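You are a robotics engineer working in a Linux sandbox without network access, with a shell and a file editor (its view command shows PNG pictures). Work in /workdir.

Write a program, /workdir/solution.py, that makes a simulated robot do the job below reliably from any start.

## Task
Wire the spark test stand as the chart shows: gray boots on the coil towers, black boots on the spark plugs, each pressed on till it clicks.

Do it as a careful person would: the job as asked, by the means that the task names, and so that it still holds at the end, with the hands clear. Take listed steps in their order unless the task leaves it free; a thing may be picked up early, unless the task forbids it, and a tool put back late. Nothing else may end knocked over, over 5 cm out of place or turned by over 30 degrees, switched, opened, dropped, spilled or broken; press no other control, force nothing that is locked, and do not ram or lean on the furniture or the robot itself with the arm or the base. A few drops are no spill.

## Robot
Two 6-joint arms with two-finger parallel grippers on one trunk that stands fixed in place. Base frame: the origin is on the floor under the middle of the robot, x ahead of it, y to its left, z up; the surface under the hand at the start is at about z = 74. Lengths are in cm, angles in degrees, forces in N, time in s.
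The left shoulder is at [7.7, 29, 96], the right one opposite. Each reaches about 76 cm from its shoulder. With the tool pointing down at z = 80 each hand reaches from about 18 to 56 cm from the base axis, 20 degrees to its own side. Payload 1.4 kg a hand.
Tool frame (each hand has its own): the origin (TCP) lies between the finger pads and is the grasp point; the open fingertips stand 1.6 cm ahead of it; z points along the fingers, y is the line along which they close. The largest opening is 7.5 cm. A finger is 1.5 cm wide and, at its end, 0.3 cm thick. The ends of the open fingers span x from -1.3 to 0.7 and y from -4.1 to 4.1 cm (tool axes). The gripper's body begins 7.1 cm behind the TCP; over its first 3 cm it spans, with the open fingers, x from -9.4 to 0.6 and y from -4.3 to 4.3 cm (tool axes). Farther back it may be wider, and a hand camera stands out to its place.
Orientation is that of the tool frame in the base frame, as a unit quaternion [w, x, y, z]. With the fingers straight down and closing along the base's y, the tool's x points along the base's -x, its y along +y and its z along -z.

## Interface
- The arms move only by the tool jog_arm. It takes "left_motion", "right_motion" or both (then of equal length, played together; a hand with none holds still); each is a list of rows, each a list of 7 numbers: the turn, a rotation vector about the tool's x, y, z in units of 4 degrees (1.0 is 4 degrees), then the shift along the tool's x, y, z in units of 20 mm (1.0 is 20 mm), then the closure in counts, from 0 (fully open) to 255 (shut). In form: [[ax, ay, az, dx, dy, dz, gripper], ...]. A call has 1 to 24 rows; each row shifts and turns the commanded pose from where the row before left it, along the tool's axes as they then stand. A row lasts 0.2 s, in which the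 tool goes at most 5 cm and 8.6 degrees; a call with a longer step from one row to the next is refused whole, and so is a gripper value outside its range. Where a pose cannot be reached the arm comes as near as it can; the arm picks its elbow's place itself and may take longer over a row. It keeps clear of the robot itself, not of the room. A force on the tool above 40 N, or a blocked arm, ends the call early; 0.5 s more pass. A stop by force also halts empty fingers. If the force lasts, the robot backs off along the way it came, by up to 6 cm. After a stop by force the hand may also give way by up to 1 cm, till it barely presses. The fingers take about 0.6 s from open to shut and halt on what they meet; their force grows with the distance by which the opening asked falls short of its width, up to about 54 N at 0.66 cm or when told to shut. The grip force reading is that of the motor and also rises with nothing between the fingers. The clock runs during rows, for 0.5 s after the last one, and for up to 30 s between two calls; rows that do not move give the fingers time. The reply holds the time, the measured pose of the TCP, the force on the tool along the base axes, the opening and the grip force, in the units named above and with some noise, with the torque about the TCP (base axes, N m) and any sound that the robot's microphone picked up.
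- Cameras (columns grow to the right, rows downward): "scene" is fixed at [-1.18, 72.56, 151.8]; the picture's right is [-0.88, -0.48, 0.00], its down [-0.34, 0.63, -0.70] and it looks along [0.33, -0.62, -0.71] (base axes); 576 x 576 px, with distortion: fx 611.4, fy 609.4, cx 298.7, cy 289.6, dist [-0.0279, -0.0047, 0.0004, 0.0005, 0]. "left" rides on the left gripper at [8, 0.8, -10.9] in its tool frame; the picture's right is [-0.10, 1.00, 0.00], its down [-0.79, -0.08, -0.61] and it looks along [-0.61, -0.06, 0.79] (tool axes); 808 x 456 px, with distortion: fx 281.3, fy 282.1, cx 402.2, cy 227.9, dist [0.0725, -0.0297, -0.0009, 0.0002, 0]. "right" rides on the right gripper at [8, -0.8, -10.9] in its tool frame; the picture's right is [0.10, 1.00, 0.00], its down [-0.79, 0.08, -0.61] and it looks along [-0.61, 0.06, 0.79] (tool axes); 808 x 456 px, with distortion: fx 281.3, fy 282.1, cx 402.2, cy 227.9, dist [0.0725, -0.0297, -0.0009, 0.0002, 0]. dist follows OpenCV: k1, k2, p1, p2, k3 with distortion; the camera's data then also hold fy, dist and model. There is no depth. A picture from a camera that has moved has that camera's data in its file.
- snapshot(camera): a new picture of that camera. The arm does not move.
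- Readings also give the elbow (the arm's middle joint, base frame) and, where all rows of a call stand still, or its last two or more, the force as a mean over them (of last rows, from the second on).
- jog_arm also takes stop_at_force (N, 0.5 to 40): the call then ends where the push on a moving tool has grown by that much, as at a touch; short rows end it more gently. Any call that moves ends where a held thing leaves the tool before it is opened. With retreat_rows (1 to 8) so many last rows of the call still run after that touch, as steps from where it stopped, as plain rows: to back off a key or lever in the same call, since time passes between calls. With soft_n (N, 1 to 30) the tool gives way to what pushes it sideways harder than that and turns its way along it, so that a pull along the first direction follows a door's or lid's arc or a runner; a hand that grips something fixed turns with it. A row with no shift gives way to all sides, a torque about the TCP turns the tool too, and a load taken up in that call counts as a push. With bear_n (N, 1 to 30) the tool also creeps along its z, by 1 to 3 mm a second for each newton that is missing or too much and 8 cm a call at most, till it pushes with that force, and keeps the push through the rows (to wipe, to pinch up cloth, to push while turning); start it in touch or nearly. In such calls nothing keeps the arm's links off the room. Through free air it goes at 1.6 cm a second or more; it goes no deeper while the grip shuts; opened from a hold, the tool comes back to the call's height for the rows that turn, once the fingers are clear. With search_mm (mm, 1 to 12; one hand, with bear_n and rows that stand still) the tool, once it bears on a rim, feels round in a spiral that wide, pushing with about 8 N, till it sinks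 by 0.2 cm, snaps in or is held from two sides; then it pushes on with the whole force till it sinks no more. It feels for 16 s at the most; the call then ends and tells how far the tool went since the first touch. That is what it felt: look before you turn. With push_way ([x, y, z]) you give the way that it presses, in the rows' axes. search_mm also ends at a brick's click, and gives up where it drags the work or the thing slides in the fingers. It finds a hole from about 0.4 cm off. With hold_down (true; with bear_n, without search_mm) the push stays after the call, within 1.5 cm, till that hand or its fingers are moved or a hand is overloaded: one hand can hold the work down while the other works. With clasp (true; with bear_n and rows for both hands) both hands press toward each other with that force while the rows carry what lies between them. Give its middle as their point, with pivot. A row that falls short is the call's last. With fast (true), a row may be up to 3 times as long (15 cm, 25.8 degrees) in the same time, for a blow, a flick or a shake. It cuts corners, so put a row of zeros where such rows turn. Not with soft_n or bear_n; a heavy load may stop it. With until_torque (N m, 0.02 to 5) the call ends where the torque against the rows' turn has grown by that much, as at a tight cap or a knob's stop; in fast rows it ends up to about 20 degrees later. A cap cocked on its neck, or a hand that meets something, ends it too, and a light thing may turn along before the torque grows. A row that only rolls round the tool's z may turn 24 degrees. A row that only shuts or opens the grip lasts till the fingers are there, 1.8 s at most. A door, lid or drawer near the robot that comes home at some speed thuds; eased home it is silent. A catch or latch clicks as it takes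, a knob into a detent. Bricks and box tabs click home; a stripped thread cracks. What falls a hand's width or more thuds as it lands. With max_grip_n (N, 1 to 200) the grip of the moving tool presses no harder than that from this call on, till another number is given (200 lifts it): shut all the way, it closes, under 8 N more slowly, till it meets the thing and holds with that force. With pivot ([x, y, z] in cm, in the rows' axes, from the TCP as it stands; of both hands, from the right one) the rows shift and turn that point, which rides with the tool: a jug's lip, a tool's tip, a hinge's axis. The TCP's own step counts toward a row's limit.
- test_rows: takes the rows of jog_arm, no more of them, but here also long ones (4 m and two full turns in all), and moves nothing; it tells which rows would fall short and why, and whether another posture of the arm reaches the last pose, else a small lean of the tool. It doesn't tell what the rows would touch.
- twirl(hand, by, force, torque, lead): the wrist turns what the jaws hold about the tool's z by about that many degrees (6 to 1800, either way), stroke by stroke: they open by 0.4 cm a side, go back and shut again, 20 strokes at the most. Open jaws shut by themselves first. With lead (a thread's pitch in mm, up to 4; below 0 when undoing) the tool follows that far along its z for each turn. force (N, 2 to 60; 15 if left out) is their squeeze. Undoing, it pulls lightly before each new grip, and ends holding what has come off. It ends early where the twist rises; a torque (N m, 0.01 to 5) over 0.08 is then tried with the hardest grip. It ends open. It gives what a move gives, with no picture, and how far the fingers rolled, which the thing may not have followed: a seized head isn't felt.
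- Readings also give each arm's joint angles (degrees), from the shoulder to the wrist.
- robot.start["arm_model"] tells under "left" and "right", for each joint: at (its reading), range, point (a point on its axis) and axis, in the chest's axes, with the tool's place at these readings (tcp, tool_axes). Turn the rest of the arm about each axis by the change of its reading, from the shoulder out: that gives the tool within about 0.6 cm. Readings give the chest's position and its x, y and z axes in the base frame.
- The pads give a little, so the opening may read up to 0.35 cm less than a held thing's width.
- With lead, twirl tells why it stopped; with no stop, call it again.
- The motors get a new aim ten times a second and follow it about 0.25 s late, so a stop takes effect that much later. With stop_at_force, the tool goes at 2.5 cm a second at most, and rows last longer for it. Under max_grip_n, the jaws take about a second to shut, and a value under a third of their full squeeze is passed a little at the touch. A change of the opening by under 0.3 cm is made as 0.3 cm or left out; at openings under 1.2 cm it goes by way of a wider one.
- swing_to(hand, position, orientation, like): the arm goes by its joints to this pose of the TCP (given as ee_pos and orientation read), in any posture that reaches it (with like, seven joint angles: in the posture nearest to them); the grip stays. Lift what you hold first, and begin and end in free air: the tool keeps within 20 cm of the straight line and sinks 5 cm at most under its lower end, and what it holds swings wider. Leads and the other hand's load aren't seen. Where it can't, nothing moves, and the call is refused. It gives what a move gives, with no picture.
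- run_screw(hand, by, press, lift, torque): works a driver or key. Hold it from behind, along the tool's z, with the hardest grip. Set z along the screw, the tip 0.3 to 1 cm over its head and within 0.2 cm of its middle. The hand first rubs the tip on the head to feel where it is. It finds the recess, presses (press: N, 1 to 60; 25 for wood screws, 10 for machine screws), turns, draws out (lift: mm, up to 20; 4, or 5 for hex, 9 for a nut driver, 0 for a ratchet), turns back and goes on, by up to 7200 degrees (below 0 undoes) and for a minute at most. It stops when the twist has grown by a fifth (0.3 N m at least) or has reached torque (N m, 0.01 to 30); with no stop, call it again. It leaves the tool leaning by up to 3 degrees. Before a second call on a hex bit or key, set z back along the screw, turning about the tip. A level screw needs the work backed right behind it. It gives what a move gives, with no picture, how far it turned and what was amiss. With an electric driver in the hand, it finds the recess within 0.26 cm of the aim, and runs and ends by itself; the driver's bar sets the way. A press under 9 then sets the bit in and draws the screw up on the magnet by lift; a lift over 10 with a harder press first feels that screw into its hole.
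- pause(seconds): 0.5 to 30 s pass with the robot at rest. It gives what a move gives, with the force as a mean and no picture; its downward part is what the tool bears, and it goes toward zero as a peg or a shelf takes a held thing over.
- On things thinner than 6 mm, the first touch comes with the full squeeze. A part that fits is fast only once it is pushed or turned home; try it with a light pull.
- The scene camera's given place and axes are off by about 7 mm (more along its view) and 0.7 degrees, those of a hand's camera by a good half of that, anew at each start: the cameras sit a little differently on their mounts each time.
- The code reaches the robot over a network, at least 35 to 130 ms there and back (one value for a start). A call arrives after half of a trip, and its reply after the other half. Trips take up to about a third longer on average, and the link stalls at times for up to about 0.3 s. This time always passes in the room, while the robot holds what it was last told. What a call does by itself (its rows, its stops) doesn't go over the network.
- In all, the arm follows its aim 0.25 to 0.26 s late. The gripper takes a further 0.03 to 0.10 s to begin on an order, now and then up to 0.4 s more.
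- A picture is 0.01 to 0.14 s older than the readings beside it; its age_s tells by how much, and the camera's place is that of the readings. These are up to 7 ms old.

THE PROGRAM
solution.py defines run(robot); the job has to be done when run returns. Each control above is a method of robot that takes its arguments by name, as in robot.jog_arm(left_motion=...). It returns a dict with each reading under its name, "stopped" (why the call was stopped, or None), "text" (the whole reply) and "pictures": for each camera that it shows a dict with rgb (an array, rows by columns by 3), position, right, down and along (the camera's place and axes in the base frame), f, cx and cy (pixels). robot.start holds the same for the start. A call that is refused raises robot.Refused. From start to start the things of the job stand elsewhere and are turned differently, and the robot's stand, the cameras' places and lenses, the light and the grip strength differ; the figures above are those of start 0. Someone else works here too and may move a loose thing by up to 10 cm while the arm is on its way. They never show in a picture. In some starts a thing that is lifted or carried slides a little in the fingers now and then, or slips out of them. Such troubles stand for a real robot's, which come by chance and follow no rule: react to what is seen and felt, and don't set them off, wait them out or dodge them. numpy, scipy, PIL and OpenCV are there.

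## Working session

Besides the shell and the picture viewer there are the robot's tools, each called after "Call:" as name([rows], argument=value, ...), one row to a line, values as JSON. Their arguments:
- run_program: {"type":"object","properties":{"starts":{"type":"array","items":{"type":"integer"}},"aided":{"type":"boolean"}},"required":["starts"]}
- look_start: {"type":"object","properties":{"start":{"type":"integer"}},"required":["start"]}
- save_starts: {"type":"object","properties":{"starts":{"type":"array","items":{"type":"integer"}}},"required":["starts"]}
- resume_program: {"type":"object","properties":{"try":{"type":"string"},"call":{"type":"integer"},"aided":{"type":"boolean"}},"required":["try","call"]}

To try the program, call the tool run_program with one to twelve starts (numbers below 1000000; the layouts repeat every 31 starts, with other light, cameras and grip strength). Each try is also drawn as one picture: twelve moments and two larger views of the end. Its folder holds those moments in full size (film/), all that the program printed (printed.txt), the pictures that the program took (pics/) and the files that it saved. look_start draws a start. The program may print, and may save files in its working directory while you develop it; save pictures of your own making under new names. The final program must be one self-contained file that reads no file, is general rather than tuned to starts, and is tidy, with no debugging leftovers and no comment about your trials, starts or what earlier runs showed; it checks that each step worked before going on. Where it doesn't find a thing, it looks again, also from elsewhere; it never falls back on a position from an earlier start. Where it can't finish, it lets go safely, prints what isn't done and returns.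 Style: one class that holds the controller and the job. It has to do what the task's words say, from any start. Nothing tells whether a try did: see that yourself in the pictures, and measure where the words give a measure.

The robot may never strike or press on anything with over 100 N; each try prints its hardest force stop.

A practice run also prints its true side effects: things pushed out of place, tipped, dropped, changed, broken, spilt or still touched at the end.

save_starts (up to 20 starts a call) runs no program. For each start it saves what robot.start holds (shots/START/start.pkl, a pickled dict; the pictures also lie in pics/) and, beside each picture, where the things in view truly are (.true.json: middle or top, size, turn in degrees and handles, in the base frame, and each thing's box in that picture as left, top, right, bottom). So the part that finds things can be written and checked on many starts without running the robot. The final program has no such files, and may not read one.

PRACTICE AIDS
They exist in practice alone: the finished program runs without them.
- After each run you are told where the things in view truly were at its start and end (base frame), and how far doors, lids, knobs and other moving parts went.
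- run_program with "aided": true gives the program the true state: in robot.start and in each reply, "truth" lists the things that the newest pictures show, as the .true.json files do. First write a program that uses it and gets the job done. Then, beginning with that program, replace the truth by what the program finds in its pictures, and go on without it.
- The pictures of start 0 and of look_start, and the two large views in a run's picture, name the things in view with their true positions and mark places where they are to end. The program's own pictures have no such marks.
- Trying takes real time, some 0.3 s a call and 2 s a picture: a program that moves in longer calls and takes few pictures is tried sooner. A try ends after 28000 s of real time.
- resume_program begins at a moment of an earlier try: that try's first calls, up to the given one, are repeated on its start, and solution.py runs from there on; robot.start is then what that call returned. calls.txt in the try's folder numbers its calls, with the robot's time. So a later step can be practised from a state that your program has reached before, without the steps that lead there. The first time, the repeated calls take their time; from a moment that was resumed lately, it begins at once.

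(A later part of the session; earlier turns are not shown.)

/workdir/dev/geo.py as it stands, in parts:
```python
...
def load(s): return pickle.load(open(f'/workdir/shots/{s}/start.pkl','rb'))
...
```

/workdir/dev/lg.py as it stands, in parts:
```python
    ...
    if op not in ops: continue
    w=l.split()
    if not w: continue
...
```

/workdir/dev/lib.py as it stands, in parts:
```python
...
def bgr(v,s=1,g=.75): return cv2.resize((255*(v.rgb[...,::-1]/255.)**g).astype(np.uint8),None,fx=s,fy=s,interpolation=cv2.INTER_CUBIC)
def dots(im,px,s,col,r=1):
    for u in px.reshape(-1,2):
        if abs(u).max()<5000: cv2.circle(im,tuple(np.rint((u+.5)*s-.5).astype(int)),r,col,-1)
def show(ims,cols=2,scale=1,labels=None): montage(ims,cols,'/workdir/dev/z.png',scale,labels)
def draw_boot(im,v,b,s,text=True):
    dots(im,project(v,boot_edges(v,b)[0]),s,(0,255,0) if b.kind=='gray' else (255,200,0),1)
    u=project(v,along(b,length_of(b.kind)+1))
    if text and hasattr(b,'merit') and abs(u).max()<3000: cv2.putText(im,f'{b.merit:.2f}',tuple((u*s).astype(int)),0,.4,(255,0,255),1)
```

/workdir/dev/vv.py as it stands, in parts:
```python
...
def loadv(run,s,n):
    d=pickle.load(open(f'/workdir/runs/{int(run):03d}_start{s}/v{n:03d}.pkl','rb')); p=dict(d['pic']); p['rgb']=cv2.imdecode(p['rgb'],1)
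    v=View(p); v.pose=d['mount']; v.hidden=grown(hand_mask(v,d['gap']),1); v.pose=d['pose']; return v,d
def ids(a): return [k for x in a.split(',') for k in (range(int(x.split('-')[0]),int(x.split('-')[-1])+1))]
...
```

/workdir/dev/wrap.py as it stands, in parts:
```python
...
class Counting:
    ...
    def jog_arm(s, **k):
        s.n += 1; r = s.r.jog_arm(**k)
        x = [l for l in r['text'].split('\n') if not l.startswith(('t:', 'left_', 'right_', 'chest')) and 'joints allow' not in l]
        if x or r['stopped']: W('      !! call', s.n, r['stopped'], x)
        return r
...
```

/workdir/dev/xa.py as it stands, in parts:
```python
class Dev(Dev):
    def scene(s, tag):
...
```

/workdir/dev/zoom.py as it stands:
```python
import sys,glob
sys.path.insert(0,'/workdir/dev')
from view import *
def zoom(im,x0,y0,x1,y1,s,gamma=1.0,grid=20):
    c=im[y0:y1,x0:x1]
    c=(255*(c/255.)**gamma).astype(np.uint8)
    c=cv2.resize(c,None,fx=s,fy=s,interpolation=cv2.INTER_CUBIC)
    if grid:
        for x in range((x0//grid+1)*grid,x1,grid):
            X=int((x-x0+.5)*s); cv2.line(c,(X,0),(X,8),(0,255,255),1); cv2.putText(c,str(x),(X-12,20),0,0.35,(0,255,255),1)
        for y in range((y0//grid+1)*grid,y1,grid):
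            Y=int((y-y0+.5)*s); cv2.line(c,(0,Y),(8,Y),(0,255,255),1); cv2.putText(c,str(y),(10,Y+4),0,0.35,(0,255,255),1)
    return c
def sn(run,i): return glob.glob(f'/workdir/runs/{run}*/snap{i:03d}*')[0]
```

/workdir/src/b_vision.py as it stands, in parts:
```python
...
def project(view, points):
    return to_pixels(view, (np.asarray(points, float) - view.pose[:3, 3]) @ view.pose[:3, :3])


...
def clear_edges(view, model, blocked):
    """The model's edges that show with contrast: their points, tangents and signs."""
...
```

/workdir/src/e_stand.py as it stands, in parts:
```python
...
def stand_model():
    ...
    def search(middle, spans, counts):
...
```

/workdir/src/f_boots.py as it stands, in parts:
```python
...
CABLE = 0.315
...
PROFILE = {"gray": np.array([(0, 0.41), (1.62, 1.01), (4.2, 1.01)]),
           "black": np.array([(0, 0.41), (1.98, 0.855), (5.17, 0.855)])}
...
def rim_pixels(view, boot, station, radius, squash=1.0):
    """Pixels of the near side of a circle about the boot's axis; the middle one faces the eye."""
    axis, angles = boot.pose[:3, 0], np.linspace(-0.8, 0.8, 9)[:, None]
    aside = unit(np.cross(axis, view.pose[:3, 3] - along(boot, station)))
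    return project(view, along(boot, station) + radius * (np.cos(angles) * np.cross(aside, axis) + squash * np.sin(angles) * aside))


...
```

```bash
cd /workdir; sed -i "s/and 'joints allow' not in l\]/and 'joints allow' not in l and not l.startswith('stops so far')]/" dev/wrap.py
sed -i "s/^    w=l.split()$/    if re.search(r\"None \\\\['stops so far[^']*'\\\\]\", l): continue\n    w=l.split()/" dev/lg.py
python dev/lg.py 20 1 6 tf | cut -c1-200; python dev/lg.py 20 1 8 r | tail -5| cut -c1-250;  python dev/lg.py 20 1 9 rhlq | tail -14| cut -c1-250; python dev/lg.py 20 1 10-17 tf | grep -v '^   travel' | cut -c1-200
```

```text
== op 6 G->G c268 t360 real 677
   travel c269 t366 r [-4.65 -26.08 16.63] y90 l0 p-0 err [0.13 0.16 0.07] q [5 10 110 60 90 -85.]
   travel c271 t369 r [11.06 -26.08 15.89] y90 l-15 p-0 err [0.39 0.2 0.17] q [3 31 84 50 91 -86.]
   travel c273 t371 r [9.06 -40.08 15.89] y90 l-15 p-0 err [0.09 -0.14 0.06] q [-16 30 87 49 86 -105.]
   travel c275 t374 r [-4.65 -40.08 16.63] y90 l0 p-0 err [0.33 0.22 0.07] q [-20 14 105 61 90 -110.]
# LEAD look 63 g[15.37 -14.27 0.92] yaw116 up3 m1.01 wing -1 ends 2 others 1
!! call 279 stopped in row 10 (right hand): the force on the tool passed its limit at 60 N (the readings are from after the stop); the commanded pose is now the measured one ['stops so far: 1, the har
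# NOTE c279 look 63 move G to G: the arm was stopped on its way
   reach c349 [-2.12 -23.08 1.93] y93 l0 p17 [0.19 -0.02 -0.34] [0.22 0.01 -0.35] [0.16 -0.03 -0.38] F [5.3, -1.0, 6.8]
   reach c360 [-2.99 -10.01 4.3] y0 l-0 p17 [-0.45 -0.5 -1.11] [-0.05 0.01 -0.81] [0.1 0.03 -0.71] [0.12 0.17 -0.76] F [-3.8, -1.1, -0.2]
# NOTE c360 look 84 move G to G: the hand didn't get to the post
   reach c365 [-1.52 -24.02 3.95] y92 l0 p17 [0.5 0.19 -0.35] F [0.1, -0.1, -2.0]
   reach c366 [-1.02 -23.83 6.6] y91 l-0 p17 [0.41 0.19 -0.22] F [0.0, 0.1, -1.7]
   look 88 c374 r share -1.00 at [-4.21 -39.53 16.52] y89 l-2 p0 corr [0 0 0.] [0 0 0.] gap 3.23 cpu 1.6
# LEAD look 88 g[-1.65 -22.99 0.89] yaw92 up-1 m1.04 wing -1 ends 2 others 1
   look 89 c376 r share 0.76 at [-1.45 -22.88 6.77] y91 l-0 p12 corr [-0.03 0.02 0.12] [-0.12 -0.02 0.21] gap 3.23 cpu 1.6
   reach c379 [-1.69 -22.88 4.13] y91 l0 p21 [0.46 -0 -0.15] [0.07 0.11 -0.39] [0.25 0.03 -0.31] F [1.5, -0.1, -1.2]
   look 90 c380 r share 0.84 at [-1.45 -22.89 3.8] y91 l-1 p21 corr [-0 -0.04 -0.02] [-0.37 -0.22 -0.06] gap 3.23 cpu 1.7
   reach c383 [-1.67 -22.9 1.92] y90 l0 p21 [0.24 -0.07 -0.24] [0.23 -0.04 -0.29] [0.17 0.09 -0.28] F [3.6, -1.3, 5.2]
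   look 91 c384 r share 0.88 at [-1.47 -22.92 1.71] y90 l0 p21 corr [0.03 -0.11 0.06] [0.02 0.04 -0.33] gap 3.23 cpu 1.6
   squeeze gap 1.24 53.1
   look 92 c390 r share 0.93 at [-5.03 -10.49 3.01] y1 l-0 p20 corr [0.03 -0.01 0.01] [0.1 -0.01 -0.01] gap 1.24 cpu 1.8
   held slip 2.4 grip [2 -0.02 0.58] y0 l-0 p22 mouth [-2.84 -10.46 2.38]
   reach c394 [-2.8 -10.02 4.34] y0 l-0 p22 [-0.68 -0.37 -1.19] [0.07 -0.02 -0.77] [0.27 0.12 -0.62] [0.33 0.16 -0.63] F [-2.1, -1.9, -0.5]
# NOTE c394 look 92 move G to G: the hand didn't get to the post
   reach c398 [-0.75 -23.83 3.87] y89 l-1 p22 [0.57 -0.02 -0.12] F [-0.3, 0.2, -1.4]
   reach c399 [-0.18 -23.85 6.76] y88 l-1 p22 [0.48 0.06 -0.16] F [0.3, 0.6, -1.1]
== op 10 G->G c399 t588 real 1111
# LEAD look 96 g[-0.92 -22.89 0.89] yaw88 up-1 m1.04 wing -1 ends 2 others 1
!! call 418 stopped in row 1 (right hand): the force on the tool passed its limit at 40 N (the readings are from after the stop); the commanded pose is now the measured one ['stops so far: 2, the hard
   follow c419 [-1.06 -22.91 5.59] y88 l0 p21 F [0.3, 0.3, -2.0] gap 1.24
   follow c420 [-6.07 -26.08 24.5] y58 l0 p22 F [2.3, 0.1, 0.6] gap 1.24
   follow c421 [-6.14 -13.95 9.58] y0 l0 p21 F [0.4, -1.3, 0.7] gap 1.24
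   follow c422 [-4.46 -9.98 4.29] y0 l0 p21 F [-2.1, -1.3, 0.6] gap 1.24
== op 11 G->6 c445 t645 real 1239
# BLACK look 104 b[-3.89 -20.33 0.9] yaw-32 up-1 m1.04
   follow c459 [-3.41 -20.34 5.58] y-32 l0 p7 F [0.1, 0.0, -1.2] gap 1.66
   follow c460 [2.26 -5.96 14.11] y0 l-1 p9 F [2.6, 0.8, 0.2] gap 1.66
== op 12 H->H c484 t692 real 1334
# LEAD look 114 g[15.3 -14.25 0.97] yaw117 up3 m1.01 wing -1 ends 2 others 0
!! call 495 stopped in row 9 (right hand): the force on the tool passed its limit at 59 N (the readings are from after the stop); the commanded pose is now the measured one ['stops so far: 3, the hard
# NOTE c495 look 114 move H to H: the arm was stopped on its way
== op 13 H->H c501 t724 real 1372
# LEAD look 118 g[15.4 -14.22 0.83] yaw115 up2 m1.02 wing -1 ends 2 others 0
# NOTE c510 look 118 move H to H: the hand can't get at the boot
== op 14 H->H c512 t745 real 1399
# LEAD look 122 g[15.46 -14.19 0.75] yaw114 up0 m1.01 wing -1 ends 2 others 0
# NOTE c520 look 122 move H to H: the hand can't get at the boot
== op 15 H->H c522 t759 real 1423
# LEAD look 126 g[15.42 -14.19 0.88] yaw115 up3 m1.01 wing -1 ends 2 others 0
!! call 532 stopped in row 9 (right hand): the force on the tool passed its limit at 45 N (the readings are from after the stop); the commanded pose is now the measured one ['stops so far: 4, the hard
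# NOTE c532 look 126 move H to H: the arm was stopped on its way
== op 16 H->H c536 t784 real 1459
# LEAD look 130 g[15.37 -14.24 0.79] yaw115 up2 m0.99 wing -1 ends 2 others 0
!! call 547 stopped in row 9 (right hand): the force on the tool passed its limit at 40 N (the readings are from after the stop); the commanded pose is now the measured one ['stops so far: 5, the hard
# NOTE c547 look 130 move H to H: the arm was stopped on its way
== op 17 H->H c551 t815 real 1497
# LEAD look 134 g[15.21 -14.27 1.02] yaw119 up5 m0.99 wing -1 ends 2 others 0
!! call 562 stopped in row 11 (right hand): the force on the tool passed its limit at 40 N (the readings are from after the stop); the commanded pose is now the measured one ['stops so far: 6, the har
# NOTE c562 look 134 move H to H: the arm was stopped on its way
!! call 563 stopped in row 5 (right hand): the force on the tool passed its limit at 45 N (the readings are from after the stop); the commanded pose is now the measured one ['stops so far: 7, the hard
RuntimeError: lead H couldn't be put on H
== end 846.2 1539.609406709671
```

View /workdir/runs/020_start1/film.png

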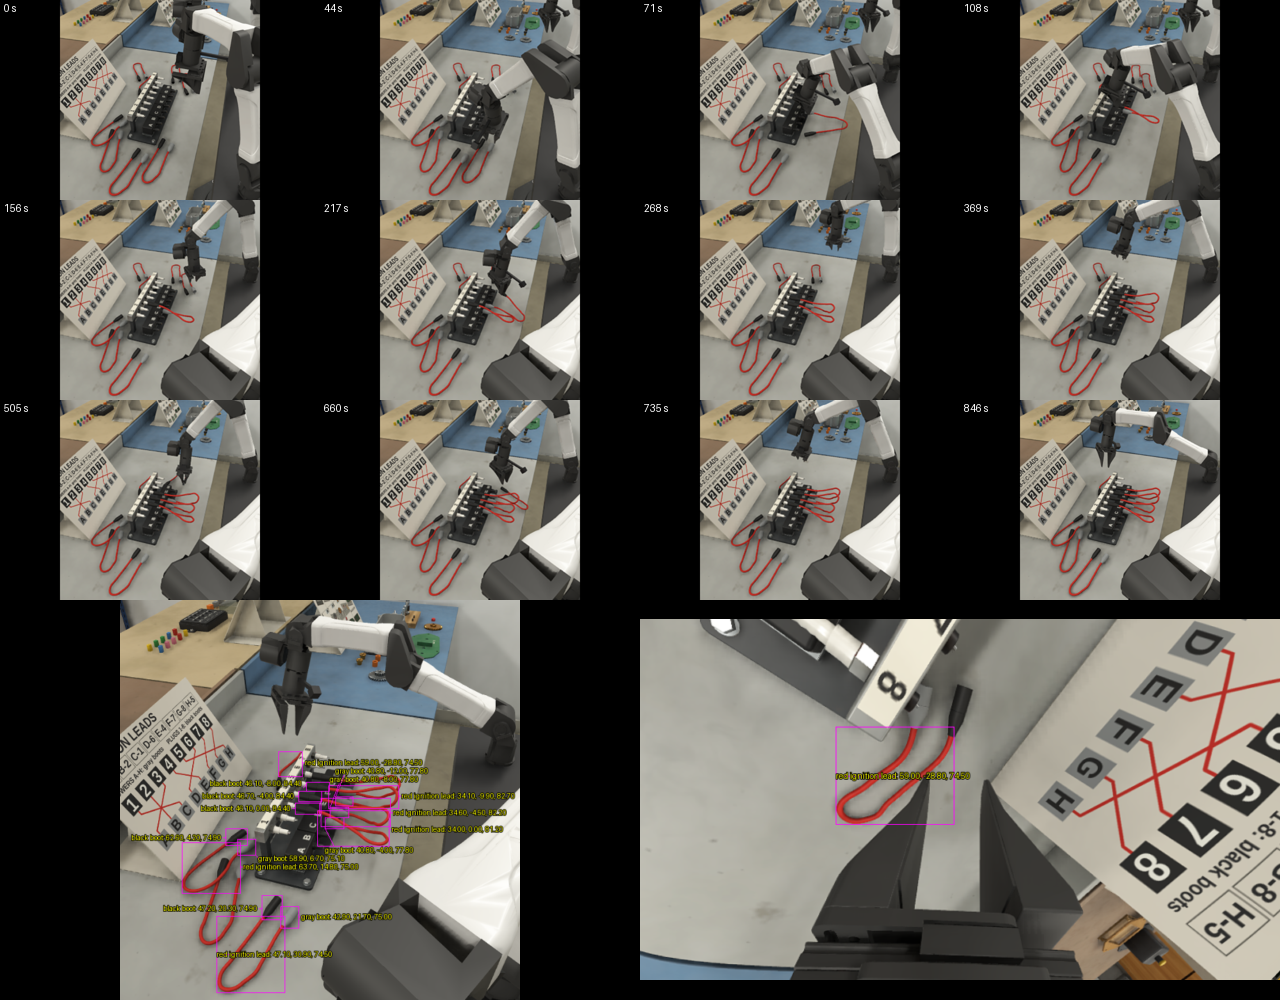

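```bash
cd /workdir; cat dev/lib.py | head -60; ls shots/1 shots/1/pics; python - <<'E'
import json,glob
d=json.load(open(glob.glob('/workdir/shots/1/pics/*scene.true.json')[0])); print(json.dumps(d)[:1800])
E
```

```text
import sys; sys.path.insert(0,'/workdir/dev')
import glob,pickle,time,json
from zoom import zoom,sn,pic,img,montage
from base import quat
for _f in sorted(glob.glob('/workdir/src/[a-w]_*.py')): exec(compile(open(_f).read(),_f,'exec'))
np.set_printoptions(precision=2,suppress=True,linewidth=200)
def rpose(r,h): return frame(quat(r[h+'_orientation']),r[h+'_ee_pos'])
def View(p):
    v=view_of(p); v.rgb=p['rgb']; v.read=v.pose.copy(); return v
def survey(s):
    out=[]
    for h,p,r in pickle.load(open(glob.glob(f'/workdir/runs/*_start{s}/survey.pkl')[0],'rb')):
        p['rgb']=cv2.imdecode(p['rgb'],1); out.append((h,p,r))
    return out
def bgr(v,s=1,g=.75): return cv2.resize((255*(v.rgb[...,::-1]/255.)**g).astype(np.uint8),None,fx=s,fy=s,interpolation=cv2.INTER_CUBIC)
def dots(im,px,s,col,r=1):
    for u in px.reshape(-1,2):
        if abs(u).max()<5000: cv2.circle(im,tuple(np.rint((u+.5)*s-.5).astype(int)),r,col,-1)
def show(ims,cols=2,scale=1,labels=None): montage(ims,cols,'/workdir/dev/z.png',scale,labels)
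def draw_boot(im,v,b,s,text=True):
    dots(im,project(v,boot_edges(v,b)[0]),s,(0,255,0) if b.kind=='gray' else (255,200,0),1)
    u=project(v,along(b,length_of(b.kind)+1))
    if text and hasattr(b,'merit') and abs(u).max()<3000: cv2.putText(im,f'{b.merit:.2f}',tuple((u*s).astype(int)),0,.4,(255,0,255),1)
shots/1:
pics
start.pkl

shots/1/pics:
000_left.json
000_left.png
000_left.true.json
000_right.json
000_right.png
000_right.true.json
000_scene.json
000_scene.png
000_scene.true.json
{"time_s": 0.0, "things": [{"name": "red ignition lead", "centre": [38.1, 23.1, 74.5], "corners": [[40.3, 30.0, 74.4], [37.8, 29.8, 74.4], [34.8, 15.6, 75.0], [39.2, 15.0, 74.9]], "top_z": 75.1, "box": [235, 426, 314, 529]}, {"name": "gray boot", "centre": [34.6, 13.7, 75.0], "size": [2.1, 2.0, 4.2], "yaw": 18.0, "tilt": 90, "foot_top_z": [74.0, 76.1], "box": [309, 411, 330, 440]}, {"name": "black boot", "centre": [38.9, 12.6, 74.9], "size": [1.8, 1.7, 5.2], "yaw": 98.0, "tilt": 90, "foot_top_z": [74.0, 75.8], "box": [280, 398, 304, 430]}, {"name": "red ignition lead", "centre": [38.6, -36.0, 74.5], "corners": [[41.9, -41.7, 74.4], [37.6, -27.6, 74.9], [33.8, -29.7, 75.0], [39.1, -43.2, 74.3]], "top_z": 75.1, "box": [352, 211, 367, 254]}, {"name": "gray boot", "centre": [32.9, -28.1, 75.0], "size": [2.1, 2.0, 4.2], "yaw": 51.0, "tilt": 90, "foot_top_z": [74.0, 76.1], "box": [379, 256, 390, 269]}, {"name": "black boot", "centre": [36.5, -25.5, 74.9], "size": [1.8, 1.7, 5.2], "yaw": 58.0, "tilt": 90, "foot_top_z": [74.0, 75.8], "box": [357, 253, 371, 275]}, {"name": "red ignition lead", "centre": [47.1, 30.9, 74.5], "corners": [[49.8, 37.6, 74.4], [47.3, 37.6, 74.4], [43.3, 23.5, 75.0], [47.6, 22.6, 74.9]], "top_z": 75.1, "box": [139, 455, 237, 565]}, {"name": "gray boot", "centre": [42.9, 21.7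, 75.0], "size": [2.1, 2.0, 4.2], "yaw": 14.0, "tilt": 90, "foot_top_z": [74.0, 76.1], "box": [231, 441, 257, 472]}, {"name": "black boot", "centre": [47.2, 20.3, 74.9], "size": [1.8, 1.7, 5.2], "yaw": 95.0, "tilt": 90, "foot_top_z": [74.0, 75.8], "box": [204, 425, 233, 460]}, {"name": "red ignition lead", "centre": [46.8, -44.2, 74.5], "corners": [[50.3, -49.7, 74.4], [46.7, -36.0, 74.9], [42.5, -37.2, 75.0], [46.7, -51.2, 74.4]], "top_z": 75.1, "box": [320, 186, 347, 222]}, {"name
```

```bash
cd /workdir; cat > dev/lay.py <<'E'
import json,glob,numpy as np
S={0:(35,12),1:(40,-6),2:(40,6),3:(30,-11),4:(30,-10),5:(36,0),6:(43,-8),7:(42,-2),8:(35,-4),9:(46,12),10:(36,7),11:(35,28),12:(34,2),13:(37,10),14:(33,11),15:(35,-6),16:(30,10),17:(42,7),18:(36,-1),19:(35,-11),20:(37,5),21:(32,11),22:(27,-6),23:(34,2),24:(35,11),25:(31,-2),26:(35,-5),27:(34,-1),28:(32,1),29:(35,-3),30:(35,-5)}
def things(s):
    out=[]
    for f in glob.glob(f'/workdir/shots/{s}/pics/*.true.json'):
        for t in json.load(open(f))['things']:
            if not any(o['name']==t['name'] and np.allclose(o['centre'],t['centre'],atol=.15) for o in out): out.append(t)
    return out
if __name__=='__main__':
  for s in S:
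    T=things(s); o=np.array([*S[s],74])
    g=sorted([(np.array(t['centre'])-o) for t in T if t['name']=='gray boot'],key=lambda c:(c[1]<0,c[0]))
    print(s,S[s],sum(t['name'].startswith('red') for t in T),' '.join(f"({c[0]:.0f},{c[1]:.0f})" for c in g), sorted({t['name'] for t in T}-{'gray boot','black boot','red ignition lead'}))
E
python dev/lay.py
```

```text
0 (35, 12) 6 (-6,26) (-5,13) (10,20) (-7,-28) (-0,-32) []
1 (40, -6) 6 (-5,20) (3,28) (19,13) (-7,-22) (2,-29) []
2 (40, 6) 6 (-10,11) (-5,23) (10,26) (-8,-22) (2,-32) []
3 (30, -11) 6 (-12,24) (-5,13) (20,19) (-6,-31) (6,-24) []
4 (30, -10) 6 (-6,29) (3,26) (12,23) (-8,-14) (-8,-27) []
5 (36, 0) 6 (-10,12) (-8,20) (17,17) (-8,-22) (2,-27) []
6 (43, -8) 6 (-15,22) (-2,31) (8,26) (-11,-14) (1,-24) []
7 (42, -2) 6 (-8,21) (-1,31) (9,26) (-11,-14) (0,-25) []
8 (35, -4) 6 (-10,18) (2,26) (19,14) (-7,-22) (4,-27) []
9 (46, 12) 6 (-11,6) (1,17) (15,11) (-11,-33) (-7,-25) []
10 (36, 7) 6 (-8,12) (2,25) (16,12) (-10,-34) (-7,-23) []
11 (35, 28) 6 (-11,17) (2,26) (12,26) (-10,-25) (8,-22) []
12 (34, 2) 6 (-3,16) (2,27) (23,17) (-9,-21) (3,-27) []
13 (37, 10) 6 (-14,14) (-2,22) (10,26) (-14,-31) (-4,-26) []
14 (33, 11) 6 (-8,14) (-2,22) (24,12) (-7,-16) (5,-30) []
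15 (35, -6) 6 (-10,18) (2,25) (17,18) (-7,-12) (-6,-24) []
16 (30, 10) 6 (-9,29) (7,22) (18,17) (-7,-19) (-6,-31) []
17 (42, 7) 6 (-9,17) (-8,32) (7,29) (-14,-11) (-11,-20) []
18 (36, -1) 6 (-13,28) (-8,18) (10,28) (-8,-22) (9,-25) []
19 (35, -11) 6 (-12,26) (2,23) (18,15) (-11,-13) (2,-26) []
20 (37, 5) 6 (-8,30) (1,24) (9,22) (-9,-14) (-0,-31) []
21 (32, 11) 6 (-6,26) (4,20) (15,24) (-7,-28) (-3,-17) []
22 (27, -6) 6 (-4,14) (4,27) (19,19) (-4,-17) (5,-27) []
23 (34, 2) 6 (-1,27) (0,17) (17,28) (-4,-24) (10,-29) []
24 (35, 11) 6 (-8,18) (1,30) (11,23) (-9,-28) (2,-28) []
25 (31, -2) 6 (-7,31) (4,25) (14,14) (-10,-18) (2,-24) []
26 (35, -5) 6 (-8,15) (-6,25) (17,16) (-7,-28) (2,-29) []
27 (34, -1) 6 (-10,16) (2,22) (25,18) (-9,-28) (1,-31) []
28 (32, 1) 6 (-12,24) (-0,32) (17,20) (-8,-23) (1,-28) []
29 (35, -3) 6 (-11,29) (-7,17) (7,26) (-8,-19) (5,-25) []
30 (35, -5) 6 (-9,26) (-6,16) (9,31) (-10,-17) (-8,-27) []
```

```bash
cd /workdir; python dev/lg.py 20 5 14-16 fhq | cut -c1-200;  python dev/lg.py 20 5 18 tf | tail -8 | cut -c1-200; python dev/lg.py 20 24 6 tfp | tail -8| cut -c1-200; python dev/lg.py 20 24 12 rhq | cut -c1-220; python dev/lg.py 20 24 19-24 hq | cut -c1-200; python dev/lg.py 20 20 6 lb | cut -c1-200
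```

```text
== op 14 C->3 c646 t823 real 1688
# BLACK look 134 b[-3.08 13.13 0.9] yaw18 up-1 m1.04
   squeeze gap 1.65 53.4
   follow c661 [-2.77 13.31 5.45] y18 l-0 p16 F [-1.3, -0.2, -0.4] gap 1.65
   follow c662 [2.04 6.09 14.07] y0 l0 p17 F [-5.3, 6.4, -0.9] gap 1.65
   held slip 0.6 grip [2.82 0.01 0.84] y-0 l0 p17 mouth [4.4 6.26 13.16]
   held slip 0.2 grip [2.81 0 0.84] y-0 l0 p17 mouth [5.16 6.01 10.25]
== op 15 B->B c687 t871 real 1788
# LEAD look 144 g[16.82 17.93 0.6] yaw-111 up4 m1.04 wing 1 ends 2 others 1
   squeeze gap 1.25 54.1
   follow c706 [16.3 17.68 4.84] y68 l-1 p-7 F [0.0, -0.3, -1.3] gap 1.25
# LAY (1, 0)
   follow c707 [-1.02 23.55 22.7] y90 l0 p-5 F [2.6, -0.3, 1.4] gap 1.25
   follow c708 [-2.92 23.54 1.87] y90 l0 p-5 F [1.2, 1.3, 6.9] gap 1.25
# LEAD look 151 g[-3.75 25.36 0.79] yaw-101 up13 m1.04 wing 1 ends 2 others 1
   squeeze gap 1.23 54.4
   follow c730 [-3.83 25.51 5.13] y-98 l-1 p44 F [0.8, 0.2, -1.9] gap 1.23
   follow c731 [-6.42 25.93 24.54] y-58 l-1 p25 F [-1.1, 1.4, -1.3] gap 1.23
   follow c732 [-6.82 14.02 9.65] y-39 l-1 p24 F [0.0, -0.5, 1.3] gap 1.23
   follow c733 [-5.09 9.55 4.38] y-1 l-8 p24 F [0.4, 0.3, 3.6] gap 1.23
# NOTE c734 look 155 move B to B: the boot has slipped
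== op 16 B->B c740 t975 real 2002
# LEAD look 159 g[-4.27 25.17 0.79] yaw-95 up14 m1.04 wing 1 ends 2 others 1
   squeeze gap 1.23 53.3
   follow c757 [-4.01 24.46 5.44] y-94 l0 p50 F [1.7, 0.5, -3.5] gap 1.23
   follow c758 [-6 25.63 24.61] y-58 l-0 p36 F [1.5, 0.9, 0.5] gap 1.23
   follow c759 [-5.97 13.67 9.63] y-39 l-0 p36 F [-0.9, -1.0, 2.6] gap 1.23
   follow c760 [-3.96 9.83 4.47] y-0 l-8 p36 F [0.4, 0.3, 2.5] gap 1.23
# NOTE c761 look 163 move B to B: the boot has slipped
   follow c810 [-3.74 25.42 5.37] y-82 l0 p51 F [0.4, -0.1, -4.2] gap 1.25
   follow c811 [-7.97 28.97 25.74] y-58 l-0 p35 F [1.7, 1.1, 1.0] gap 1.25
   travel c811 t1120 l [-7.9 28.96 25.73] y-57 l0 p35 err [-0.07 0.01 0.01] q [-9 -21 119 68 59 -61.]
   follow c812 [-8.79 16.22 10.85] y-38 l-0 p34 F [0.8, -0.9, 0.6] gap 1.25
!! call 813 None ["left hand out of reach, approached as far as the arm can: row 17 (row 17: the arm would meet the robot's body; short by 0.6 cm and 0.0 degrees)", 'stops so far: 1, the hardest at 40
   follow c813 [-7.1 10.4 9.7] y-0 l-32 p35 F [-2.7, 1.1, 2.6] gap 1.25
# NOTE c813 look 178 move B to B: the arm was stopped on its way
!! call 814 None ["left hand out of reach, approached as far as the arm can: row 1 (row 1: the arm would meet the robot's body; short by 1.2 cm and 0.0 degrees)", 'stops so far: 1, the hardest at 40 N
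   follow c285 [10.33 -21.92 5.33] y82 l0 p31 F [1.0, 0.4, -2.0] gap 1.22
   follow c286 [-5.9 -25.83 24.38] y58 l0 p32 F [2.2, -0.4, 1.5] gap 1.22
   travel c286 t412 r [-5.89 -25.82 24.62] y57 l0 p32 err [-0.02 -0.01 -0.24] q [22 -19 121 48 72 -28.]
   follow c287 [-5.88 -13.93 9.56] y35 l0 p33 F [0.2, -0.8, 1.0] gap 1.22
!! call 288 None ["right hand out of reach, approached as far as the arm can: row 12 (row 12: the arm would meet the robot's body; short by 0.5 cm and 0.0 degrees)"]
   follow c288 [-4.03 -9.92 6.84] y0 l-0 p32 F [-0.5, -0.5, 1.7] gap 1.22
# NOTE c288 look 67 move G to G: the arm was stopped on its way
!! call 289 None ["right hand out of reach, approached as far as the arm can: row 1 (row 1: the arm would meet the robot's body; short by 2.5 cm and 0.0 degrees)"]
== op 12 D->6 c526 t724 real 1478
   reach c530 [5.09 5.99 10.89] y-1 l7 p27 [-0.14 0.24 -0.14] [-0.07 0.06 -0.03] F [3.6, 5.2, -0.6]
   squeeze gap 1.64 58.4
   held slip 2.6 grip [2.87 -0.05 0.53] y1 l-0 p28 mouth [4.7 -5.36 13.88]
   reach c545 [3 -6.05 10.88] y1 l-0 p28 [0.22 0.49 0.95] [0.28 0.57 0.73] [0.26 0.6 0.38] [0.28 0.88 -0.03] F [-4.2, 3.9, 9.3]
   held slip 8.9 grip [2.88 -0.04 0.56] y0 l-0 p20 mouth [4.6 4.08 12.66]
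   reach c551 [3.01 5.89 10.9] y0 l7 p20 [0.08 -1.48 -0.9] [0.07 -0.31 -0.16] [0.33 0.3 0.47] [0.2 0.28 0.29] F [4.7, 5.7, -0.4]
   held slip 0.1 grip [2.88 -0.04 0.56] y0 l-0 p19 mouth [5.61 6.1 10.59]
   reach c556 [3.01 5.89 10.9] y0 l7 p19 [0.19 0.18 0.45] [0.06 0.14 0.08] [0.31 0.28 0.5] [0.24 0.48 0.32] F [3.9, 6.0, -0.7]
# NOTE c556 look 118 move D to 6: the hand didn't get to the post
   reach c559 [1.54 6.38 13.96] y0 l8 p29 [0.36 0.43 0.41] F [3.8, 6.0, 0.2]
   reach c561 [1.9 6.82 17.38] y0 l10 p29 [0.47 0.56 0.81] [0.31 0.43 0.52] F [-5.0, -8.0, -2.7]
== op 19 A->A c896 t1282 real 2717
# LEAD look 195 g[1.12 29.31 0.35] yaw-89 up0 m1.04 wing 1 ends 2 others 0
   squeeze gap 1.22 57.6
# LAY (1, 0)
# LEAD look 202 g[-2.92 23.78 0.62] yaw-91 up-1 m1.04 wing 1 ends 2 others 0
   squeeze gap 1.22 58.4
# NOTE c942 look 206 move A to A: the boot has slipped
== op 20 A->A c947 t1370 real 2905
# LEAD look 210 g[-2.87 23.64 0.62] yaw-89 up-2 m1.04 wing 1 ends 2 others 0
   squeeze gap 1.22 57.5
# NOTE c968 look 214 move A to A: the boot has slipped
== op 21 A->A c973 t1420 real 3034
# LEAD look 218 g[-2.78 23.23 0.63] yaw-88 up-2 m1.04 wing 1 ends 2 others 0
   squeeze gap 1.22 58.4
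# NOTE c994 look 222 move A to A: the boot has slipped
== op 22 A->A c999 t1470 real 3150
# LEAD look 226 g[-2.86 23.1 0.65] yaw-87 up-2 m1.04 wing 1 ends 2 others 0
   squeeze gap 1.22 58.1
# NOTE c1020 look 230 move A to A: the boot has slipped
== op 23 A->A c1025 t1520 real 3293
# LEAD look 234 g[-2.83 23.1 0.64] yaw-84 up-1 m1.04 wing 1 ends 2 others 0
   squeeze gap 1.22 57.9
# NOTE c1045 look 238 move A to A: the boot has slipped
== op 24 A->A c1050 t1569 real 3421
# LEAD look 242 g[-2.92 23.14 0.72] yaw-83 up-1 m1.04 wing 1 ends 2 others 0
   squeeze gap 1.22 58.2
   held slip 2.3 grip [1.71 0.05 0.9] y-0 l0 p15 mouth [-2.04 14.27 3.74]
   held slip 0.8 grip [1.71 0.07 0.9] y-1 l0 p14 mouth [-0.56 14 3.76]
== op 6 G->G c262 t360 real 658
   look 61 c264 r share 0.87 at [-4.3 -25.33 15.07] y90 l-1 p-0 corr [0.06 0.04 0.04] [0.11 -0.09 0.11] gap 2.95 cpu 1.9
   look 62 c266 r share 1.00 at [15.58 -25.32 15.07] y90 l-1 p0 corr [-0.01 0.18 -0.02] [0.18 -0.08 0.3] gap 2.95 cpu 1.4
   look 63 c268 r share -1.00 at [13.53 -39.5 14.85] y90 l-0 p-0 corr [0 0 0.] [0 0 0.] gap 2.95 cpu 1.3
   look 64 c270 r share -1.00 at [-4.39 -39.51 15.09] y90 l-0 p-0 corr [0 0 0.] [0 0 0.] gap 2.95 cpu 1.3
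# LEAD look 64 g[9.62 -28.14 0.92] yaw89 up2 m1.04 wing -1 ends 2 others 1
   look 65 c273 r share 0.80 at [12.09 -28.79 7.49] y94 l2 p15 corr [2.16 -0.4 0.61] [-0.22 2.38 4.71] gap 3.25 cpu 1.4
# NOTE c273 look 65 move G to G: the boot isn't where it was seen
```

```bash
cd /workdir/dev; cat > two.py <<'E'
# two.py mode cols run:start:n ...
from vv import *
mode=sys.argv[1]; ims=[]; lab=[]
for a in sys.argv[3:]:
    run,s,ns=a.split(':')
    for n in ids(ns):
        v,d=loadv(run,s,n); sc={'z':2.2,'f':1,'m':1.3,'s':.66}[mode]; im=bgr(v,sc,.7)
        if mode in 'fm':
            try: dots(im,project(v,clear_edges(v,stand_model(),v.hidden|v.red)[0]),sc,(0,255,255),0)
            except Exception: pass
        for b in d['loose']: draw_boot(im,v,b,sc)
        for pose,b0,b in d['fits'][-1:]:
            v.pose=pose; draw_boot(im,v,b,sc,False)
        if d['held'] is not None:
            v.pose=d['mount']; h=d['held']; dots(im,np.vstack([rim_pixels(v,h,0,CABLE),rim_pixels(v,h,*PROFILE[h.kind][-1])]),sc,(0,255,0),1)
        if mode=='z': im=im[int(70*sc):int(270*sc),int(335*sc):int(470*sc)]
        if mode=='m': im=im[0:int(300*sc),int(230*sc):int(575*sc)]
        ims.append(im); lab.append(f'{s}:{n}')
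show(ims,int(sys.argv[2]),1,lab)
E
python two.py z 5 20:5:154,155,163 20:24:205,206,214,222,246 20:1:84 20:24:116
```

```text
(no output)
```

View /workdir/dev/z.png

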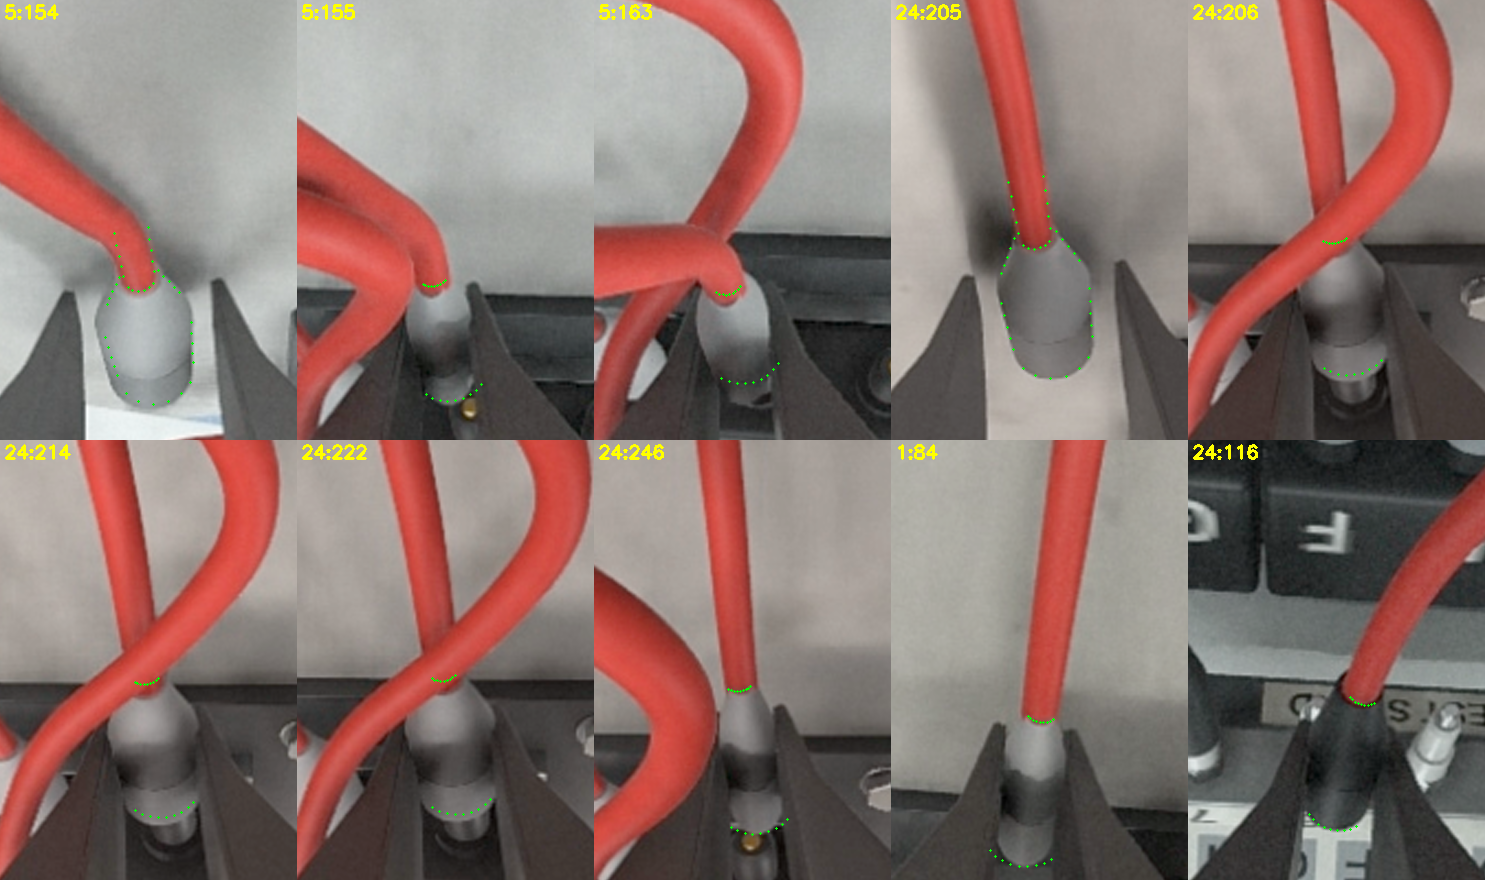

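```bash
cd /workdir; python - <<'E'
import re,glob,numpy as np
R=[]
for f in glob.glob('runs/020_*/log.txt')+glob.glob('runs/01[678]_*/log.txt'):
    for l in open(f):
        m=re.search(r'look (\d+) c\d+ (\w) share ([-\d.]+) at \[(.*?)\].*corr \[(.*?)\] \[(.*?)\]',l)
        if m and int(m[1])>4 and float(m[3])>=0:
            c=np.array(m[5].split(),float); r=np.array(m[6].split(),float); R.append((np.linalg.norm(c),np.linalg.norm(r),float(m[3]),f[5:17],m[1],m[4]))
print(len(R), np.percentile([r[0] for r in R],[50,90,99]), np.percentile([r[1] for r in R],[50,90,99]), 'unplaced',sum(r[2]==0 for r in R))
for r in sorted(R,reverse=True)[:12]: print(*(round(x,2) if isinstance(x,float) else x for x in r))
print([ (r[3],r[4],r[5]) for r in R if r[2]==0][:30])
E
python dev/lg.py 20 20 9-20 sv | cut -c1-230
```

```text
934 [0.12247449 0.27197425 0.4260729 ] [0.21201412 0.41125387 0.77606111] unplaced 31
2.28 5.28 0.8 020_start20/ 65  12.09 -28.79   7.49
0.66 1.62 0.7 020_start5/l 145 16.52 17.89  6.68
0.53 0.5 0.93 020_start24/ 12 -4.44  2.54  4.83
0.51 0.19 0.98 020_start24/ 153 14.19 27.61  6.68
0.49 1.37 0.66 020_start24/ 42  -4.91 -25.23  15.75
0.48 0.41 0.76 016_start9/l 24  5.37 -2.05 15.76
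0.47 1.66 0.74 020_start5/l 147 16.29 17.44  1.27
0.44 0.78 0.95 017_start2/l 39 -4.23 -2.39  4.41
0.43 0.41 0.92 017_start0/l 23  15.6  -25.73  15.68
0.43 0.32 0.7 016_start3/l 24  4.75 -1.73 15.58
0.42 0.43 0.87 020_start24/ 6 15.22 25.64 15.59
0.42 0.65 0.74 020_start5/l 152 -3.36 26.08  6.67
[('020_start5/l', '65', ' 10.12 -24.34   4.01'), ('020_start5/l', '66', ' 10.   -24.31   1.97'), ('020_start5/l', '83', ' 15.93 -16.01   7.12'), ('020_start5/l', '84', ' 15.08 -16.19   4.35'), ('020_start5/l', '85', ' 15.44 -16.76   2.08'), ('020_start20/', '70', '  9.87 -28.51   6.79'), ('020_start20/', '71', '  9.63 -28.29   4.06'), ('020_start20/', '72', '  9.72 -28.3    1.95'), ('020_start20/', '90', ' 20.8  -17.47   4.33'), ('020_start20/', '91', ' 19.95 -17.27   1.96'), ('020_start20/', '175', '20.61 26.    1.96'), ('020_start1/l', '68', ' 19.84 -27.16   6.16'), ('020_start1/l', '69', ' 21.77 -26.33   4.4 '), ('020_start1/l', '74', ' 21.3  -26.24   6.77'), ('020_start1/l', '75', ' 21.14 -26.75   4.43'), ('020_start1/l', '76', ' 21.17 -26.33   2.2 '), ('020_start24/', '91', ' 24.62 -24.35   4.14'), ('020_start24/', '92', ' 25.18 -24.13   2.04'), ('020_start24/', '139', '10.18 24.63  6.76'), ('020_start24/', '140', '10.12 24.66  3.9 '), ('020_start24/', '141', '10.05 24.82  1.77'), ('020_start24/', '146', '-6.88 37.02  6.99'), ('020_start24/', '147', '-6.86 36.89  4.19'), ('020_start24/', '148', '-6.83 36.96  1.93'), ('020_start24/', '155', '14.17 27.32  1.9 '), ('020_start24/', '198', ' 1.53 29.23  1.88'), ('017_start0/l', '25', ' -8.12 -24.99   4.05'), ('017_start0/l', '26', ' -8.04 -25.06   1.93'), ('017_start0/l', '30', ' -8.19 -24.95   4.06'), ('017_start0/l', '31', ' -8.26 -24.82   2.05')]
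== op 9 H->H c356 t486 real 902
# LEAD look 88 g[21.15 -17.86 0.56] yaw122 up3 m1.01 wing -1 ends 2 others 0
# LAY (-1, 0)
# LEAD look 95 g[-3.24 -24.28 0.89] yaw91 up-0 m1.04 wing -1 ends 2 others 0
     slide H 3.2 -0.12/2 0.24/2 0.55/4 0.65/4 0.69/5 0.79/1 0.88/6 0.97/7 1.12/6 1.53/8 1.55/10 1.64/12 1.73/9(-0.2,-0.0) 1.85/10(-0.2,0.0) 2.00/17(-0.3,0.0) SNAP 2.49/19(-0.2,0.1) 1.96/-4
   seen H g[-0.51 -14 3.81] yaw1 up1 m1.04 mouth [1.59 0.03 0.08]
== op 10 G->8 c427 t594 real 1139
   seen 6 b[4.96 -6.05 10.31] yaw2 up-1 m1.00 mouth [1.64 0.03 -0.08]
   seen 6 b[4.86 -6.04 10.45] yaw1 up1 m1.04 mouth [1.54 0.01 0.16]
     slide 6 -0.7 1.38/2 1.29/-4(0.2,0.1) 1.02/-4 0.85/-6 -1.11/1(-0.4,-0.3) -1.16/2(-0.4,-0.3)
     slide 8 3.2 0.05/6 0.47/4 0.63/5 0.81/-0 0.90/6 0.93/2 1.01/9 1.56/7 1.64/10 1.72/11 1.79/8 1.82/13 1.97/15 2.06/17(-0.2,0.0) SNAP 2.56/17 2.13/6
   seen 8 b[5.6 -14.01 10.31] yaw1 up-0 m1.02 mouth [2.29 0.05 -0.05]
== op 11 F->7 c466 t636 real 1233
   seen 5 b[5.01 -2.04 10.31] yaw1 up-1 m1.02 mouth [1.7 0.01 -0.09]
   seen 5 b[4.78 -2.03 10.35] yaw1 up0 m1.04 mouth [1.47 0.03 0.02]
     slide 5 -0.7 1.29/-1 1.18/-5(0.2,0.1) 0.95/-1 0.68/-6 -0.88/1(-0.5,-0.2) -1.04/-2(-0.6,-0.3)
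     slide 7 3.2 -0.10/4 0.39/3 0.66/6 0.76/6 0.84/4 0.90/4 0.98/3 1.03/4 1.60/-2 1.66/11 1.73/10 1.82/11 1.91/3 1.99/14 2.10/12 SNAP 2.62/19(-0.2,0.1) 2.17/5
   seen 7 b[5.55 -10.08 10.31] yaw1 up-1 m0.95 mouth [2.24 -0.02 -0.08]
== op 12 D->6 c507 t679 real 1333
   seen 3 b[4.7 6.11 10.35] yaw-2 up0 m1.04 mouth [1.38 0.04 0.01]
   seen 3 b[4.57 6.07 10.46] yaw-1 up2 m1.04 mouth [1.25 0.01 0.2]
     slide 3 -0.7 1.26/-2 1.05/2 0.94/-6 0.75/-7 0.36/-7 -1.62/1(-0.5,-0.5) -1.78/-4(-0.5,-0.7)
     slide 6 3.2 -0.05/3 0.15/6 0.29/6 0.46/6 0.65/9 0.78/10 1.28/10 1.31/11 1.37/8 1.45/9 1.54/9 1.64/10(-0.2,0.1) 1.72/18(-0.2,0.1) 1.86/18(-0.3,0.1) 2.00/24(-0.3,0.1) SNAP 2.49/25(-0.4,0.1) 1.82/-1
   seen 6 b[5.56 -6.01 10.3] yaw-1 up-2 m1.04 mouth [2.25 -0.05 -0.15]
== op 13 H->5 c547 t723 real 1440
# BLACK look 118 b[-1.58 -21.61 0.75] yaw-15 up-2 m1.04
     slide 5 3.2 0.05/5 0.43/6 0.59/7 0.89/-4 0.94/9 1.00/5 1.13/11 1.24/8 1.76/-0 1.81/13 1.94/13 2.00/1 2.10/16(-0.2,-0.0) 2.22/13(-0.2,-0.0) 2.35/13(-0.3,-0.0) SNAP 2.89/23(-0.3,0.0) 2.33/-5
   seen 5 b[5.66 -1.94 10.28] yaw1 up-2 m1.03 mouth [2.34 0.12 -0.15]
== op 14 C->C c594 t781 real 1593
# LEAD look 129 g[9.84 22.56 0.85] yaw-88 up3 m1.04 wing 1 ends 2 others 2
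     slide C 3.2 -0.04/2 0.34/5 0.42/4 0.48/2 0.61/5 0.71/6 1.12/7 1.25/10 1.34/12 1.40/9 1.47/15 1.52/16 1.63/17 SNAP 2.06/20 1.69/-2
   seen C g[-0.51 6.01 3.79] yaw-0 up0 m1.04 mouth [1.59 0 0.03]
== op 15 C->3 c641 t854 real 1747
# BLACK look 137 b[-3.06 12.56 0.9] yaw15 up0 m1.04
     slide 3 1.9 -0.16/-1 0.26/-4 0.56/5 0.70/5 0.81/7 0.87/6 0.93/5 1.01/7 1.51/8 1.60/10 1.73/11 1.80/13 1.88/10 1.97/15 1.59/1
   seen 3 b[5.02 6.09 10.31] yaw-2 up-1 m1.02 mouth [1.71 0.01 -0.1]
== op 16 B->B c681 t903 real 1844
# LEAD look 147 g[-7.03 31.27 0.87] yaw-105 up-1 m1.01 wing 1 ends 2 others 1
# LAY (1, 0)
# LEAD look 154 g[-2.62 24.1 0.96] yaw-88 up-1 m1.04 wing 1 ends 2 others 1
     slide B 3.2 -0.11/1 0.34/3 0.59/-0 0.65/5 0.70/2 0.80/6 0.88/2 0.98/5 1.41/5 1.45/10 1.53/15 1.62/12 1.70/15 1.78/12 SNAP 2.27/17 1.84/2
   seen B g[-0.38 10.02 3.74] yaw-0 up-1 m1.04 mouth [1.72 -0 -0.07]
== op 17 B->2 c749 t1003 real 2072
# BLACK look 162 b[-3.06 17.68 0.82] yaw20 up-1 m1.04
     slide 2 3.2 -0.27/-0 0.25/-3 0.53/4 0.74/6 0.80/2 0.84/6 0.93/2 0.99/2 1.12/8 1.66/8 1.71/16 1.80/14 1.86/14 1.97/5 2.06/17 2.22/12 SNAP 2.68/17 2.19/-4
   seen 2 b[5.58 10.09 10.29] yaw-1 up-2 m1.00 mouth [2.26 0.07 -0.13]
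== op 18 A->A c790 t1056 real 2186
# LEAD look 172 g[20.54 25.96 0.71] yaw-99 up2 m1.04 wing 1 ends 2 others 0
     slide A 3.2 -0.00/3 0.43/4 0.53/4 0.68/-1 0.75/4 0.80/5 0.91/6 1.01/1 1.40/4 1.44/10 1.55/4 1.63/12 1.74/9(0.2,0.0) 1.85/14(0.2,0.0) SNAP 2.34/16 1.85/6(0.2,-0.1)
   seen A g[-0.41 14.05 3.73] yaw-1 up-1 m1.04 mouth [1.69 0.03 -0.07]
== op 19 C->1 c837 t1121 real 2355
   seen 3 b[5.02 6.17 10.28] yaw-2 up-2 m1.00 mouth [1.7 0.09 -0.14]
   seen 3 b[4.91 6.08 10.43] yaw-1 up1 m1.04 mouth [1.6 0.01 0.11]
     slide 3 -0.7 1.38/-3 1.28/3 1.11/-1(-0.2,0.0) 0.85/-4 -0.94/-3(0.4,-0.3) -0.97/-1(0.5,-0.3)
     slide 1 3.2 -0.16/3 0.23/4 0.50/4 0.65/7 0.77/2 0.89/0 0.97/2 1.04/8 1.54/5 1.67/10 1.73/6 1.79/5 1.84/10 1.92/14 2.06/12 SNAP 2.58/19 2.16/-3
   seen 1 b[5.58 14.06 10.31] yaw0 up-1 m0.85 mouth [2.27 0.08 -0.1]
== op 20 A->3 c878 t1165 real 2452
# BLACK look 185 b[-2.01 22.25 0.77] yaw21 up-1 m1.04
     slide 3 3.2 -0.11/8 0.14/5 0.46/4 0.59/6 0.85/-4(0.2,0.0) 0.95/9(0.2,-0.0) 1.00/4(0.2,0.0) 1.08/8(0.2,-0.0) 1.15/10(0.2,0.0) 1.68/2(0.2,0.1) 1.70/11(0.3,0.0) 1.79/4(0.2,0.0) 1.85/6(0.2,0.0) 1.95/15(0.2,0.0) 2.07/6(0.2,0.1) 2.
   seen 3 b[5.58 6.17 10.28] yaw-1 up-2 m0.98 mouth [2.26 0.12 -0.14]
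== end 1223.2 2594.308079957962
```

```bash
cd /workdir/dev; python two.py f 2 20:5:142,147,149,152
```

```text
(no output)
```

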